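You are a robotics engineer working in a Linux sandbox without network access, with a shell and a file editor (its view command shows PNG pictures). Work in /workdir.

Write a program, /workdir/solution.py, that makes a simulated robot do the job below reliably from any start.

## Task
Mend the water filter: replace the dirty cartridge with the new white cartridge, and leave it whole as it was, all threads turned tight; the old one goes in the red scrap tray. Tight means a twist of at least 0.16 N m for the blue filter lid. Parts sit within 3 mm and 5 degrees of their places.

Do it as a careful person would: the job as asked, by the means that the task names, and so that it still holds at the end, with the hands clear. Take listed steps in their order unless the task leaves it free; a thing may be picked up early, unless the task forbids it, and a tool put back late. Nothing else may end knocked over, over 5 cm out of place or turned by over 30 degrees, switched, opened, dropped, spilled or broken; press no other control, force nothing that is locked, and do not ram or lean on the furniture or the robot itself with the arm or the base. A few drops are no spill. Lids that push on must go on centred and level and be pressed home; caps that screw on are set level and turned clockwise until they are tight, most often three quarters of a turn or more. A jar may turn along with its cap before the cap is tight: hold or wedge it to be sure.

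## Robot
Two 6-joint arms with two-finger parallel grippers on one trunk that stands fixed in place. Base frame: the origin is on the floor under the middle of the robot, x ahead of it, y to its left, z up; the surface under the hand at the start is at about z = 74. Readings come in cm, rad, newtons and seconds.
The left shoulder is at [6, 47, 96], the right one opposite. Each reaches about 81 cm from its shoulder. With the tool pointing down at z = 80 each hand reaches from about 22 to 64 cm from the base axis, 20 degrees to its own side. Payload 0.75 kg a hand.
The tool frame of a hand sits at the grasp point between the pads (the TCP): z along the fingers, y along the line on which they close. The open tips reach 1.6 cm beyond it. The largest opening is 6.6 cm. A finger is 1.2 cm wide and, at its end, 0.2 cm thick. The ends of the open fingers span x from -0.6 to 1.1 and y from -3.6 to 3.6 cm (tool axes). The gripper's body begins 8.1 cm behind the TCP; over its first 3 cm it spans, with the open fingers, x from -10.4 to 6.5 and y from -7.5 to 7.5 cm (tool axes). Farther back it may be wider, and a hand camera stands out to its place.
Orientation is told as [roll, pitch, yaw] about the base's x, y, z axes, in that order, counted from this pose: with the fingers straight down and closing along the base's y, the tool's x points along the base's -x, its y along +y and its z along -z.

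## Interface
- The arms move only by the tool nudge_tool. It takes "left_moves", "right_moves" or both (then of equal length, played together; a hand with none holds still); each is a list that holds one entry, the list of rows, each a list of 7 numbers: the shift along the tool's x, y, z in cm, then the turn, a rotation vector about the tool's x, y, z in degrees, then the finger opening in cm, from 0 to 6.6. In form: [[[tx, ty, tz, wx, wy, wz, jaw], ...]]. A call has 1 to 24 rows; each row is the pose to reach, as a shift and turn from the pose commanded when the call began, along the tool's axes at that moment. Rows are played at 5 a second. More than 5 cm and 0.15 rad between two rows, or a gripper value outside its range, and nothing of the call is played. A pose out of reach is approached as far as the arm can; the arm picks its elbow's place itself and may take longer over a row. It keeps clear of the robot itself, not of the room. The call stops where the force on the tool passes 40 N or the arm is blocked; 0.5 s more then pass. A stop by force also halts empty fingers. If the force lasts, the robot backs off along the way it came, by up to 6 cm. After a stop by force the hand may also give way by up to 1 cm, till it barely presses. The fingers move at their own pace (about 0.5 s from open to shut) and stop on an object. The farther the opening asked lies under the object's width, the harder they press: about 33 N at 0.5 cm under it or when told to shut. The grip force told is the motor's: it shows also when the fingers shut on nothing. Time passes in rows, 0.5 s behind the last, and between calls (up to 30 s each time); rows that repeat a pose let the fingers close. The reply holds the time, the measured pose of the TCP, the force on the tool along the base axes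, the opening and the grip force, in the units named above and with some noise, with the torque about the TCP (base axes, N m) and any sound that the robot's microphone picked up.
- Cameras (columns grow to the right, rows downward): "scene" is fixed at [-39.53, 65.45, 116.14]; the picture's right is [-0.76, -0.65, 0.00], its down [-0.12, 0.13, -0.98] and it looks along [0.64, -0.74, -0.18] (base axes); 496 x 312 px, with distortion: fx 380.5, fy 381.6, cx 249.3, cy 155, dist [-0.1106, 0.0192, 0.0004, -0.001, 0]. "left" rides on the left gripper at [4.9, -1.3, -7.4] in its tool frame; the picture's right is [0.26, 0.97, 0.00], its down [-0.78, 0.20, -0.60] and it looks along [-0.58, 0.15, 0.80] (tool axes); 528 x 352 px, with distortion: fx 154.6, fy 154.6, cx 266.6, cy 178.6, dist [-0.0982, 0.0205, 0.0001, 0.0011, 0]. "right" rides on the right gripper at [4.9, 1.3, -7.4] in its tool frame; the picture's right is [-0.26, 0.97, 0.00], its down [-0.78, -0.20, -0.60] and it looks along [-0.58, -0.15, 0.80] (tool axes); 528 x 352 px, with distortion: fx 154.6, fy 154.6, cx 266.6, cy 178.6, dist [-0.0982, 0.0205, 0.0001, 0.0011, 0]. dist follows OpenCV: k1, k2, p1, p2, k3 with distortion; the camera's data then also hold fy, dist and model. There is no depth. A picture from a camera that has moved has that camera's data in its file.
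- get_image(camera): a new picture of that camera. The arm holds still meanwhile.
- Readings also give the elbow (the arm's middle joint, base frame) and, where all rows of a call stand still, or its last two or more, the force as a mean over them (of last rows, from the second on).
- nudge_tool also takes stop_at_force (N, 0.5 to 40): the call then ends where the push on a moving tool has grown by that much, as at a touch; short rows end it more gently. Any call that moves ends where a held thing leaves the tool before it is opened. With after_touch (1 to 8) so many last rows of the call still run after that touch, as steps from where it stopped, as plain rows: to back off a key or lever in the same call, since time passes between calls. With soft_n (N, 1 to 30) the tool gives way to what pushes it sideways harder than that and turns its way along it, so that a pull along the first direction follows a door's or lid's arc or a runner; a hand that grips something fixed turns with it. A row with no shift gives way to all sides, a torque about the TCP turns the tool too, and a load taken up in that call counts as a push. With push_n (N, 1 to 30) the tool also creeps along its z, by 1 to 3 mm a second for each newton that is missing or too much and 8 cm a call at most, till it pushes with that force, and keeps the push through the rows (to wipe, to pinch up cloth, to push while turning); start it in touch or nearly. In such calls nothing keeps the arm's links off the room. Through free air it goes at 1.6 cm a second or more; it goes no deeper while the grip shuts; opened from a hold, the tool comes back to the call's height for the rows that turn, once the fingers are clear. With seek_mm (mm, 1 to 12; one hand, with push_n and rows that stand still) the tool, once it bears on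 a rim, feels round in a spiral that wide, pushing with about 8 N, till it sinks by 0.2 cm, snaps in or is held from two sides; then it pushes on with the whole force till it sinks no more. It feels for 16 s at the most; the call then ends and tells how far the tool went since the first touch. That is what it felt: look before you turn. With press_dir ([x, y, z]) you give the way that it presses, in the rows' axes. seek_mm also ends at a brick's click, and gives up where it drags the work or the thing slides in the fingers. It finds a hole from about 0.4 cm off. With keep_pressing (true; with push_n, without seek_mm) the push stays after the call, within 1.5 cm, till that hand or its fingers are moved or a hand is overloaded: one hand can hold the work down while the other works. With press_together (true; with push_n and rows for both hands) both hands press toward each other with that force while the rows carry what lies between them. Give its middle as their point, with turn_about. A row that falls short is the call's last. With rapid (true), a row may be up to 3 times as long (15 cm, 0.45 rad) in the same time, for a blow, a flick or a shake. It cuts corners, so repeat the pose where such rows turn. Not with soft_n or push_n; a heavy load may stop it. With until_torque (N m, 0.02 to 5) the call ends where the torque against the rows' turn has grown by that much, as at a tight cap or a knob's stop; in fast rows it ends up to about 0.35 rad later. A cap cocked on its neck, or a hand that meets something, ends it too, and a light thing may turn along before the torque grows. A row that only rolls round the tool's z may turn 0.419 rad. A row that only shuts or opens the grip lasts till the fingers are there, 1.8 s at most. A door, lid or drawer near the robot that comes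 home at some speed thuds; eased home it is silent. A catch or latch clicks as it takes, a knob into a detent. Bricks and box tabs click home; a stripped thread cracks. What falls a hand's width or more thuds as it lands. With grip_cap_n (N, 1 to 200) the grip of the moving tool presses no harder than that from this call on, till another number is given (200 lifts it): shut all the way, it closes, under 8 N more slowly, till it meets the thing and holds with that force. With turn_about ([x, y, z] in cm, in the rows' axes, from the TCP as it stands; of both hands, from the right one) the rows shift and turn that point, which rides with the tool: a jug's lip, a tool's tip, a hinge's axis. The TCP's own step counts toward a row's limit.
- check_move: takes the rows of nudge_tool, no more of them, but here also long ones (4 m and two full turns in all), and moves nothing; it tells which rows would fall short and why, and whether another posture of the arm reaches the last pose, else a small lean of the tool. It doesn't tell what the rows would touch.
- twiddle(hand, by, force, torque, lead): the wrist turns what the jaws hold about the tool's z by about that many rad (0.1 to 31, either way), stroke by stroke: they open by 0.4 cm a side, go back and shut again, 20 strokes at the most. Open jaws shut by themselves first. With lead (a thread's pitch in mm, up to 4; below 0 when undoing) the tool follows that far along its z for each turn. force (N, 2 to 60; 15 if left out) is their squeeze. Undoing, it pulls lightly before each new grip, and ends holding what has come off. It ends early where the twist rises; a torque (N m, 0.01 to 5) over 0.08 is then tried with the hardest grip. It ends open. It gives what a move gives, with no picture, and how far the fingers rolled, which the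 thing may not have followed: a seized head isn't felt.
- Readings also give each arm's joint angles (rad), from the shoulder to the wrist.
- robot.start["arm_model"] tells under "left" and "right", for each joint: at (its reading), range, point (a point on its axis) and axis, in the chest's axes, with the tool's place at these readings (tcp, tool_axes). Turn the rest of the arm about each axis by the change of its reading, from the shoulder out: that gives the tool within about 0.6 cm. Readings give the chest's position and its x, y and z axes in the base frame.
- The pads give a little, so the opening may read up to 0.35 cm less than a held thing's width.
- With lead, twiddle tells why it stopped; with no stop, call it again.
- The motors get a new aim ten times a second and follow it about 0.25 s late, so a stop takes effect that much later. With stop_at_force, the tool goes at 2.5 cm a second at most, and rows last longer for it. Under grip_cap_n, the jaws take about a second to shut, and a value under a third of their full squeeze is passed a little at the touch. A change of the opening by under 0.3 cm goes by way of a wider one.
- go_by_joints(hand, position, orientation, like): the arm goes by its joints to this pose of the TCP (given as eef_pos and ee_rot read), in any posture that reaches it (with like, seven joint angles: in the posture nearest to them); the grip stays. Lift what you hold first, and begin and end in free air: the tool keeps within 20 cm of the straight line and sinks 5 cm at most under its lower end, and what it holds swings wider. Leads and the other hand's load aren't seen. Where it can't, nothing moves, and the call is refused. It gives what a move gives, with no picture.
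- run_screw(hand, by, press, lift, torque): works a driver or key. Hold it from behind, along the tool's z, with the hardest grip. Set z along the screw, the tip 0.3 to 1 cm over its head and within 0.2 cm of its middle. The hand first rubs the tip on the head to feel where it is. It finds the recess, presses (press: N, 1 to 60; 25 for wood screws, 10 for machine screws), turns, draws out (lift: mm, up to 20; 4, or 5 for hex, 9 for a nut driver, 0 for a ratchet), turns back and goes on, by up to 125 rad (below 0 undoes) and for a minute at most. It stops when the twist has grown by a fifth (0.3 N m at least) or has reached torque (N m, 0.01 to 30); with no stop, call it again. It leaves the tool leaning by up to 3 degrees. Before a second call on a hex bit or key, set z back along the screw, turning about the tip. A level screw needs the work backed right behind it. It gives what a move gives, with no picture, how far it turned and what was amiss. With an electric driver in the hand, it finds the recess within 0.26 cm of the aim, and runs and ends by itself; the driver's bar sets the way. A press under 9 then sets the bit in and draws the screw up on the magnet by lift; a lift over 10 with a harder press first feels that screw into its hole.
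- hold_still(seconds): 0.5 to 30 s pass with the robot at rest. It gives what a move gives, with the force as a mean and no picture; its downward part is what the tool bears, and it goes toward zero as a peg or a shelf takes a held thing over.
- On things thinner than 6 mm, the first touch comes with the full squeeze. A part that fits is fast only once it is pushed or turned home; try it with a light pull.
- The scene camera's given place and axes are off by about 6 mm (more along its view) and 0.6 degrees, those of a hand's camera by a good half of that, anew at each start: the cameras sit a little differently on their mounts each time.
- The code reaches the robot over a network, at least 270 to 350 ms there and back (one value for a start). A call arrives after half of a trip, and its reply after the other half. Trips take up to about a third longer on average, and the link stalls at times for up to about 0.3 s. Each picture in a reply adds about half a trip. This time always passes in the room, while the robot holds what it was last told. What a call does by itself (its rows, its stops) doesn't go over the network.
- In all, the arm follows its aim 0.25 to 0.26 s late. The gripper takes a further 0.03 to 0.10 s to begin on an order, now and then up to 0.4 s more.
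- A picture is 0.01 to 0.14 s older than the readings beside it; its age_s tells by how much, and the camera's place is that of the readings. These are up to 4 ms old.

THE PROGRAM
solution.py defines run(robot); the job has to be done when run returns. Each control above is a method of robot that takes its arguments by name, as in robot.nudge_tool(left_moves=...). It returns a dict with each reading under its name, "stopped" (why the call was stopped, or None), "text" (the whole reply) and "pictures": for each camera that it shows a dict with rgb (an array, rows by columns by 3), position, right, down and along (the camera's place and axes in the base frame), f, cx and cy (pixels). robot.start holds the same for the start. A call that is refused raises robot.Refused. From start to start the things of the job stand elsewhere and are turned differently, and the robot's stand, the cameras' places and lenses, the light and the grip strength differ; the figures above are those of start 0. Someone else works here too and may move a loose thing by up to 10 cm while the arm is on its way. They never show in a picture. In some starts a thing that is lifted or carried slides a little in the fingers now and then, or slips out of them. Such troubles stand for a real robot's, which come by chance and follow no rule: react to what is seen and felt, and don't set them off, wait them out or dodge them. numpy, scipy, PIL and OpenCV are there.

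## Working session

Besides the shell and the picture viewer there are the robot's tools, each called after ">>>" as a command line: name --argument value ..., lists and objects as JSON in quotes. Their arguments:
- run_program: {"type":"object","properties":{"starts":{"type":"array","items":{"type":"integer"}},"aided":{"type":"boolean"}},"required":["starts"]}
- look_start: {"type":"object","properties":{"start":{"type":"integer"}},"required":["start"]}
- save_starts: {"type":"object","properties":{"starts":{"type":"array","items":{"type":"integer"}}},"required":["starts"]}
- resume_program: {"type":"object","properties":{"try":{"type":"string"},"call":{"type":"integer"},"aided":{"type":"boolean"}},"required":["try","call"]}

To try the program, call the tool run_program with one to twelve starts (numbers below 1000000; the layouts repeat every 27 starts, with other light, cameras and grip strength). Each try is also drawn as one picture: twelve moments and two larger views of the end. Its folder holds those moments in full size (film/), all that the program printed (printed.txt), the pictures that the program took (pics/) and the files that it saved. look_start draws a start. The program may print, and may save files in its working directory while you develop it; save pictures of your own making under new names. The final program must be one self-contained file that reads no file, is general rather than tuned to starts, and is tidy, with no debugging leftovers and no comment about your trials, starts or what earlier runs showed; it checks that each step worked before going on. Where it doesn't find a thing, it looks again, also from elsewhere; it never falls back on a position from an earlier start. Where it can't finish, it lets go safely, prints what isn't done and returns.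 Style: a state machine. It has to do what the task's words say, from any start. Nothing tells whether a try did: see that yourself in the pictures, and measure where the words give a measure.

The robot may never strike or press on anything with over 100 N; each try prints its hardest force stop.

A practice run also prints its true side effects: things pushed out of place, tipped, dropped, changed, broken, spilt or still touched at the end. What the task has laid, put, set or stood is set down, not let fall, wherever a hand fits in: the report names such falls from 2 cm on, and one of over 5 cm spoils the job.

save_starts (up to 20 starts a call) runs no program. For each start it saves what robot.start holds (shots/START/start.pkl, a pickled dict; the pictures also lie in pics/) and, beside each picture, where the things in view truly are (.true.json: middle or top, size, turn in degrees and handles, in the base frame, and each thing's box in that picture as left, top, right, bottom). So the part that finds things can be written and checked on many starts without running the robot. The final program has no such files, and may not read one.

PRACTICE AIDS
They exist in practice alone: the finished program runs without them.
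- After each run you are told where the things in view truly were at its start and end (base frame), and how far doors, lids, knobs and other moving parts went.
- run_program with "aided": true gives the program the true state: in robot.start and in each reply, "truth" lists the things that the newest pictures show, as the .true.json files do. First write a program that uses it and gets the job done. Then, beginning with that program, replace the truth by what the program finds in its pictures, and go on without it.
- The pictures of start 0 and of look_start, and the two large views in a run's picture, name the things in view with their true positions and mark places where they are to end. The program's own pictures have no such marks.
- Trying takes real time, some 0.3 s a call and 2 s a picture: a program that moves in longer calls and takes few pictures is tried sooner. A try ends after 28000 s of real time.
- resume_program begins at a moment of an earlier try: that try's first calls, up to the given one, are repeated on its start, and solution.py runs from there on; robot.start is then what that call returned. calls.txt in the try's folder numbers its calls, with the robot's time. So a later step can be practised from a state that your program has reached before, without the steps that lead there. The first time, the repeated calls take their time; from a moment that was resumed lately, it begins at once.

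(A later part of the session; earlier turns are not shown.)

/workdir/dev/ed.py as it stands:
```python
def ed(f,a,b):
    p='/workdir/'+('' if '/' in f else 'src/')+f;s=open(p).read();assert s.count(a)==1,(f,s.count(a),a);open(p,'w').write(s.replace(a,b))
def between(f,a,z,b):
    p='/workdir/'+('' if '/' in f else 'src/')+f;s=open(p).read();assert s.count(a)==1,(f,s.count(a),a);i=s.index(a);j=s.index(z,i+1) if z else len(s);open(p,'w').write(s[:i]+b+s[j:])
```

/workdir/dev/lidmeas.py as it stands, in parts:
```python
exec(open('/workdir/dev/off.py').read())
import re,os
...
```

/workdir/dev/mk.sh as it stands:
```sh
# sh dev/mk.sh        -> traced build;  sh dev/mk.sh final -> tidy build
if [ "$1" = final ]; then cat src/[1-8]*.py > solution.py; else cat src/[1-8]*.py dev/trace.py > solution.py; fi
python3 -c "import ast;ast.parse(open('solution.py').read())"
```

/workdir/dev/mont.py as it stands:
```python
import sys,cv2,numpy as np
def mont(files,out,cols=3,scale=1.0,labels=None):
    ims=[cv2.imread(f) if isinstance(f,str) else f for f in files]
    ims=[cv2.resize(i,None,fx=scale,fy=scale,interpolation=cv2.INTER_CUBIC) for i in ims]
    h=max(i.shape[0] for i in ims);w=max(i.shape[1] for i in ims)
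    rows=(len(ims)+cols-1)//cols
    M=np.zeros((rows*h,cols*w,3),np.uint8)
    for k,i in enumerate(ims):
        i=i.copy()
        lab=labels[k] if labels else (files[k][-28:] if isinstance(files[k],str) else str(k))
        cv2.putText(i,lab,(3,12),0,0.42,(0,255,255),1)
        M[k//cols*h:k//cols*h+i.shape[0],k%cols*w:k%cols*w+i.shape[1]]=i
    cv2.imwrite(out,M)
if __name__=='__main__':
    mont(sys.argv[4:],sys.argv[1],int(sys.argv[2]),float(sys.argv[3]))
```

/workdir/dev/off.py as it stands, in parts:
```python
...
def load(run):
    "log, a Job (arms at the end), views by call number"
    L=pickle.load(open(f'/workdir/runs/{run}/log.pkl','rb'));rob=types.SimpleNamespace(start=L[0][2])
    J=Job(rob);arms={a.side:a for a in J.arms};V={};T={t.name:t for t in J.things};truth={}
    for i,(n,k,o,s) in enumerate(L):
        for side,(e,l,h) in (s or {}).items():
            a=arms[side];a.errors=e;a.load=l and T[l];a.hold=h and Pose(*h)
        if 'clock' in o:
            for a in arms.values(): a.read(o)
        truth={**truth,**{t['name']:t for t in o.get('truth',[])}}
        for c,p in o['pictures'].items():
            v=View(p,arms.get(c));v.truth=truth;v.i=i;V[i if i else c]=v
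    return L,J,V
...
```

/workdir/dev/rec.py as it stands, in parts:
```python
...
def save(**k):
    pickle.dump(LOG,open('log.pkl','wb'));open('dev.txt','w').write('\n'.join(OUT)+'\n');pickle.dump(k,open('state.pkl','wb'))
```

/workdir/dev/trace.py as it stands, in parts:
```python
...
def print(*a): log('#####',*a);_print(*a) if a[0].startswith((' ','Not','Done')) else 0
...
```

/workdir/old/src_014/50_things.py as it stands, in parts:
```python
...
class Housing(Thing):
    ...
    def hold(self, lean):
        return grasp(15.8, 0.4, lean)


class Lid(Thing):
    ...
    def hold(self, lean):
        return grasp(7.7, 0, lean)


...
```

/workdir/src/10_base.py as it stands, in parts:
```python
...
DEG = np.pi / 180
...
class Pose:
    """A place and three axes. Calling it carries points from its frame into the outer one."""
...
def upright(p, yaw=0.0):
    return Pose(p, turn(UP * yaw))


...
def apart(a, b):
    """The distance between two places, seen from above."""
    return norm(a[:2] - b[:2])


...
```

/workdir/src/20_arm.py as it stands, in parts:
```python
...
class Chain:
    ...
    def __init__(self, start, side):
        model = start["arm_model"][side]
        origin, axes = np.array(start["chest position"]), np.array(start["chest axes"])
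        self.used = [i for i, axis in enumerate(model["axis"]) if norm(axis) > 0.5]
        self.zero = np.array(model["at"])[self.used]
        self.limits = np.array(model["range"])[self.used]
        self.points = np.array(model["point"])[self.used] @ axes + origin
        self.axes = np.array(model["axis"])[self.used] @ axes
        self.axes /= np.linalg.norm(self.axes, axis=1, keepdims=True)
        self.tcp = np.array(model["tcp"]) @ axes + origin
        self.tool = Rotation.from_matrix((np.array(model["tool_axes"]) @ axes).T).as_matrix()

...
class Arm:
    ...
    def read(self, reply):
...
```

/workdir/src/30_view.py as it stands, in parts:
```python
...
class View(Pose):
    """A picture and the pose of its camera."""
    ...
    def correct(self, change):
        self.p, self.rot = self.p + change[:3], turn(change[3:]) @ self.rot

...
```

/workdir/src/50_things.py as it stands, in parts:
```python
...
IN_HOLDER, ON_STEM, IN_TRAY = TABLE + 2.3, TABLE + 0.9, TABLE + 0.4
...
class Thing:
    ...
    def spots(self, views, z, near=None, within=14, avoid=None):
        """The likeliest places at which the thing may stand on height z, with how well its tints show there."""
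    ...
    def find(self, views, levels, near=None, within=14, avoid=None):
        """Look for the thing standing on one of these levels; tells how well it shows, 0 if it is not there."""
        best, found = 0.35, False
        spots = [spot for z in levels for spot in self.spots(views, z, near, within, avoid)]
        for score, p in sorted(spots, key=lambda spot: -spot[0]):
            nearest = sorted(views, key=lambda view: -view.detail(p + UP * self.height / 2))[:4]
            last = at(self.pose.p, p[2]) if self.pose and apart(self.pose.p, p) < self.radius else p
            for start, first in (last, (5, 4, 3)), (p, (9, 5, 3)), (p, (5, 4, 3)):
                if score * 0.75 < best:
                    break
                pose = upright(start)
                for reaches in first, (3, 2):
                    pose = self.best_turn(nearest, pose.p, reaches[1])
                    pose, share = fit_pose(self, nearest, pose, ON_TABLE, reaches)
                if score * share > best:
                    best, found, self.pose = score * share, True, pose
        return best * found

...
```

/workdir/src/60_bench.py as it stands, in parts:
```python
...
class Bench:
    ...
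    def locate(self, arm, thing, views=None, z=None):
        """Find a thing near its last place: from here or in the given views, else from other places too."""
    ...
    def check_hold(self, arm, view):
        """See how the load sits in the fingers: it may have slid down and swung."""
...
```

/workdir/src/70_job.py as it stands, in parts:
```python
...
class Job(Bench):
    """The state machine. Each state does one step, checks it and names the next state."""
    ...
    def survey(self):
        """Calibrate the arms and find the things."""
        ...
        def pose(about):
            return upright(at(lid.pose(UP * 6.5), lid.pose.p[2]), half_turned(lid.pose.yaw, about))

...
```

```bash
cd /workdir && cp old/solution_039.py solution.py; grep "scrap tray" runs/040_start117/dev.txt | cut -c1-160; grep -h "find scrap tray" runs/0{22,25,34,36}_*/dev.txt | sed 's/.*t0 \[/[/' | sort | uniq -c | sort -rn | awk '{$1="";printf "%s",$0}' | cut -c1-900
```

```text
[29] find scrap tray [ 42.98 -36.77  74.  ] y90 t0.0 | err [-1.02  0.23 -0.  ] y-90.0 t0 [0.88]
[158] find scrap tray [ 42.97 -36.82  74.  ] y90 t0.0 | err [-1.03  0.18  0.  ] y-90.0 t0 [0.74, 0.74, 0.74]
 [0.69, 0.69, 0.69] [0.8] [0.88] [0.84] [0.79] [0.76] [0.97] [0.95] [0.92] [0.87] [0.77] [0.75] [0.74, 0.75, 0.74] [0.73, 0.73, 0.73] [0.71, 0.71, 0.71] [0.58, 0.58, 0.58] [0.96] [0.94] [0.93] [0.85] [0.82] [0.78] [0.75, 0.76] [0.75, 0.74, 0.75] [0.74, 0.74, 0.74] [0.73, 0.74, 0.73] [0.73, 0.72, 0.73] [0.72, 0.74, 0.41] [0.72, 0.72, 0.72] [0.72, 0.71, 0.71] [0.72, 0.37, 0.37] [0.71, 0.71, 0.46] [0.71, 0.71, 0.32] [0.71, 0.34, 0.3] [0.7, 0.7, 0.7] [0.7, 0.7, 0.71] [0.7, 0.7, 0.69] [0.7, 0.7, 0.3] [0.7, 0.33, 0.3] [0.69, 0.69, 0.7] [0.69, 0.69, 0.46] [0.69, 0.33, 0.3] [0.68, 0.69, 0.68] [0.68, 0.68, 0.68] [0.68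, 0.68, 0.67] [0.67, 0.67, 0.67] [0.67, 0.67, 0.66] [0.67, 0.33, 0.33] [0.66, 0.66, 0.66] [0.66, 0.66, 0.65] [0.65, 0.66, 0.65] [0.63, 0.63, 0.63] [0.62, 0.63, 0.62] [0.61, 0.61, 0.61] [0.61, 0.61, 0.1] [0.55, 0.27, 0.21]
```

```bash
cd /workdir && cat > /tmp/t.py <<'E'
exec(open('/workdir/dev/off.py').read())
import json
from PIL import Image
L,J,V=load('040_start117');v0=V[158];A=J.right
d='runs/039_start117/pics/188_right'
pic=json.load(open(d+'.json'));pic['rgb']=np.array(Image.open(d+'.png').convert('RGB'))
A.q=v0.q;A.opening,A.load,A.hold=v0.opening,v0.load,v0.hold
v=View({**L[158][2]['pictures']['right'],**pic},A)
T=J.tray;p0=upright([42.98,-36.77,74],np.pi/2)
_f=fit_pose
def fit_pose(*a,**k):
    r=_f(*a,**k);print('  ',r[0].p,round(r[0].yaw/DEG),round(r[1],2));return r
for w in v,v0:
    T.pose=p0;print(T.spots([w],74,p0.p));print(T.find([w],[74],p0.p),T.pose.p)
E
python3 /tmp/t.py
```

```text
[(np.float64(0.8109686272829618), array([ 44.31, -36.77,  74.  ]))]
   [ 42.98 -36.8   74.  ] 90 0.75
   [ 42.98 -36.81  74.  ] 90 0.75
   [ 42.98 -36.8   74.  ] 90 0.75
   [ 42.98 -36.81  74.  ] 90 0.75
   [ 42.98 -36.8   74.  ] 90 0.75
   [ 42.98 -36.81  74.  ] 90 0.74
0.6052881783343845 [ 42.98 -36.81  74.  ]
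[(np.float64(0.8078289746998057), array([ 44.65, -36.77,  74.  ]))]
   [ 42.97 -36.81  74.  ] 90 0.74
   [ 42.98 -36.82  74.  ] 90 0.74
   [ 42.98 -36.81  74.  ] 90 0.74
   [ 42.97 -36.82  74.  ] 90 0.74
   [ 42.98 -36.81  74.  ] 90 0.74
   [ 42.98 -36.82  74.  ] 90 0.74
0.6016933052936485 [ 42.97 -36.82  74.  ]
```

```bash
cd /workdir && cat > /tmp/t.py <<'E'
exec(open('/workdir/dev/off.py').read())
import json
from PIL import Image
L,J,V=load('040_start117');A=J.right
print([(i,L[i][2]['pictures']['right']['position']) for i in V if isinstance(i,int) and i>=158])
last=max(i for i in V if isinstance(i,int))
for n in 201,:
    d=f'runs/039_start117/pics/{n}_right'
    pic=json.load(open(d+'.json'));pic['rgb']=np.array(Image.open(d+'.png').convert('RGB'))
    A.q=V[last].q;A.opening,A.load,A.hold=6.6,None,None
    v=View({**L[158][2]['pictures']['right'],**pic},A)
    p0=np.array([42.98,-36.77,74]);J.old.pose=None;J.tray.pose=upright(p0,np.pi/2)
    print(n,J.old.find([v],[IN_TRAY],p0),J.old.pose.p,J.tray.find([v],[74],p0),J.tray.pose.p)
ims=[Image.open(f).convert('RGB').crop((310,160,460,290)).resize((450,390),Image.BICUBIC) for f in [sorted(glob.glob('runs/040_start117/film/*'))[-1]]+sorted(glob.glob('runs/039_start117/film/*'))[8::3]]
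s=Image.new('RGB',(450*3,390))
for i,im in enumerate(ims): s.paste(im,(450*i,0))
s.save('/tmp/t117.png')
E
python3 /tmp/t.py; sed -n 168,178p runs/039_start117/calls.txt | tr '\n' ';'
```

```text
[(158, array([ 31.9 , -28.28, 104.85])), (162, array([ 36.52, -40.85,  93.68])), (170, array([ 36.18, -41.05,  94.5 ]))]
201 0.8153806140824905 [ 38.98 -36.66  74.4 ] 0.0 [ 42.98 -36.77  74.  ]
168 294.6 s nudge_tool;169 296.5 s nudge_tool;170 298.2 s nudge_tool;171 298.5 s get_image;172 301.0 s nudge_tool;173 303.0 s nudge_tool;174 306.1 s nudge_tool;175 308.1 s nudge_tool;176 308.5 s get_image;177 310.0 s nudge_tool;178 312.0 s nudge_tool;
```

View /tmp/t117.png

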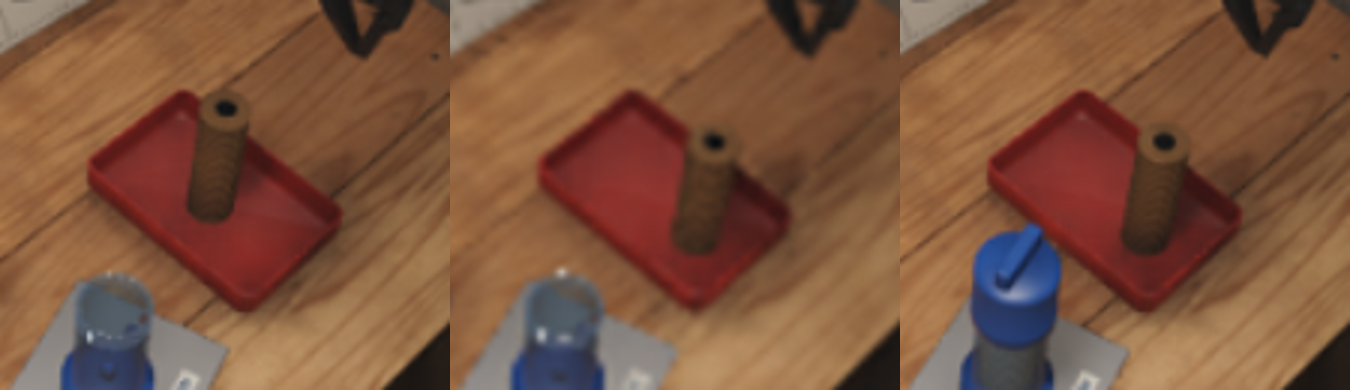

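```bash
cd /workdir && cat > /tmp/t.py <<'E'
exec(open('/workdir/dev/off.py').read())
import json
from PIL import Image
L,J,V=load('040_start117');v0=V[158];A=J.right
d='runs/039_start117/pics/188_right'
pic=json.load(open(d+'.json'));pic['rgb']=np.array(Image.open(d+'.png').convert('RGB'))
T=J.tray;rng=np.random.default_rng(0);out=[]
_f=fit_pose
def fit_pose(*a,**k):
    r=_f(*a,**k);out.append((a[2].p[:2].round(1).tolist(),round(a[2].yaw/DEG),r[0].p[:2].round(1).tolist(),round(float(r[1]),2)));return r
bad=0;xs=[]
for k in range(60):
    A.q=v0.q;A.opening,A.load,A.hold=v0.opening,v0.load,Pose(v0.hold.p+rng.normal(0,.1,3),v0.hold.rot)
    v=View({**L[158][2]['pictures']['right'],**pic},A);v.correct(np.r_[rng.normal(0,.08,3),rng.normal(0,.15*DEG,3)])
    p0=upright(np.r_[rng.normal([42.9,-36.7],.15),74],np.pi/2);T.pose=p0;del out[:]
    s=T.spots([v],74,p0.p);r=T.find([v],[74],p0.p);xs.append([round(float(x[1][0])) for x in s])
    if apart(T.pose.p,p0.p)>1 or not r:
        bad+=1
        if bad<3: print([(round(a,2),b) for a,b in s],r,T.pose.p,out)
print(bad,xs)
E
python3 /tmp/t.py | cut -c1-900
```

```text
0 [[44], [44], [44], [44], [45], [44], [44], [44], [44], [44], [44], [44], [44], [44], [44], [44], [44], [44], [44], [44], [44], [44], [45], [44], [44], [44], [44], [45], [44], [44], [44], [44], [44], [44], [45], [44], [44], [45], [45], [45], [45], [44], [44], [44], [44], [44], [44], [44], [44], [44], [45], [44], [45], [44], [44], [44], [44], [44], [44], [44]]
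```

```bash
cd /workdir; cat > /tmp/t.py <<'E'
exec(open('/workdir/dev/off.py').read())
import json
from PIL import Image
L,J,V=load('040_start117');v0=V[158]
fs=sorted(glob.glob('runs/040_start117/pics/*_right.png'))
print('png diff',abs(np.array(Image.open(fs[-3]).convert('RGB'),float)-v0.rgb).max())
J=Job(types.SimpleNamespace(start=L[0][2]));ref=[V[i] for i in V if isinstance(i,int)]
fs=sorted(f for f in glob.glob('runs/039_start117/pics/*.png') if '/000' not in f)
def view(f,r):
    pic=json.load(open(f[:-3]+'json'));pic['rgb']=np.array(Image.open(f).convert('RGB'));side=r.arm.side
    A=getattr(J,side);A.q=r.q;return View({**L[r.i][2]['pictures'][side],**pic},A)
vs=[view(f,r) for f,r in zip(fs[:13],ref)]
J.scan=lambda shift:vs;J.survey();print('survey tray',J.tray.pose.p,J.tray.pose.yaw/DEG)
A=J.right;A.opening,A.load,A.hold=v0.opening,J.old,v0.hold
v=view('runs/039_start117/pics/188_right.png',v0);J.check_hold(A,v);print(A.hold.p,A.hold.tilt/DEG)
_f=fit_pose
def fit_pose(*a,**k):
    r=_f(*a,**k);print('  ',a[2].p,round(a[2].yaw/DEG),r[0].p,round(r[1],2));return r
print(J.tray.spots([v],74,J.tray.pose.p));J.locate(A,J.tray,[v]);print(J.tray.pose.p)
E
python3 /tmp/t.py | cut -c1-300
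```

```text
png diff 0.0
survey tray [ 42.95 -36.77  74.  ] 90.13228109956646
[-0.28 -0.46 11.81] 152.35531288112324
[(np.float64(0.8107160169663131), array([ 44.28, -36.77,  74.  ]))]
   [ 42.95 -36.77  74.  ] 90 [ 42.89 -36.8   74.  ] 0.71
   [ 42.89 -36.8   74.  ] 90 [ 42.89 -36.81  74.  ] 0.71
   [ 44.28 -36.77  74.  ] 96 [ 42.89 -36.8   74.  ] 0.72
   [ 42.89 -36.8   74.  ] 90 [ 42.89 -36.81  74.  ] 0.71
   [ 44.28 -36.77  74.  ] 90 [ 41.26 -36.72  74.  ] 0.68
   [ 41.26 -36.72  74.  ] 90 [ 38.47 -36.69  74.  ] 0.75
[ 38.47 -36.69  74.  ]
```

```bash
cd /workdir && python3 - <<'E'
import sys; sys.path.insert(0,'dev')
from ed import *
ed('50_things.py','''                if score * share > best:
''','''                if score * share > best and apart(pose.p, start) < 4:
''')
E
python3 /tmp/t.py | tail -1; sh dev/mk.sh final && awk 'length>120' solution.py; grep -n -i -E "truth|pickle|open\(|LOOP" solution.py; cp -r src old/src_041; cp solution.py old/solution_041.py; diff old/solution_039.py solution.py
```

```text
[ 42.89 -36.81  74.  ]
777c777
<                 if score * share > best:
---
>                 if score * share > best and apart(pose.p, start) < 4:
```

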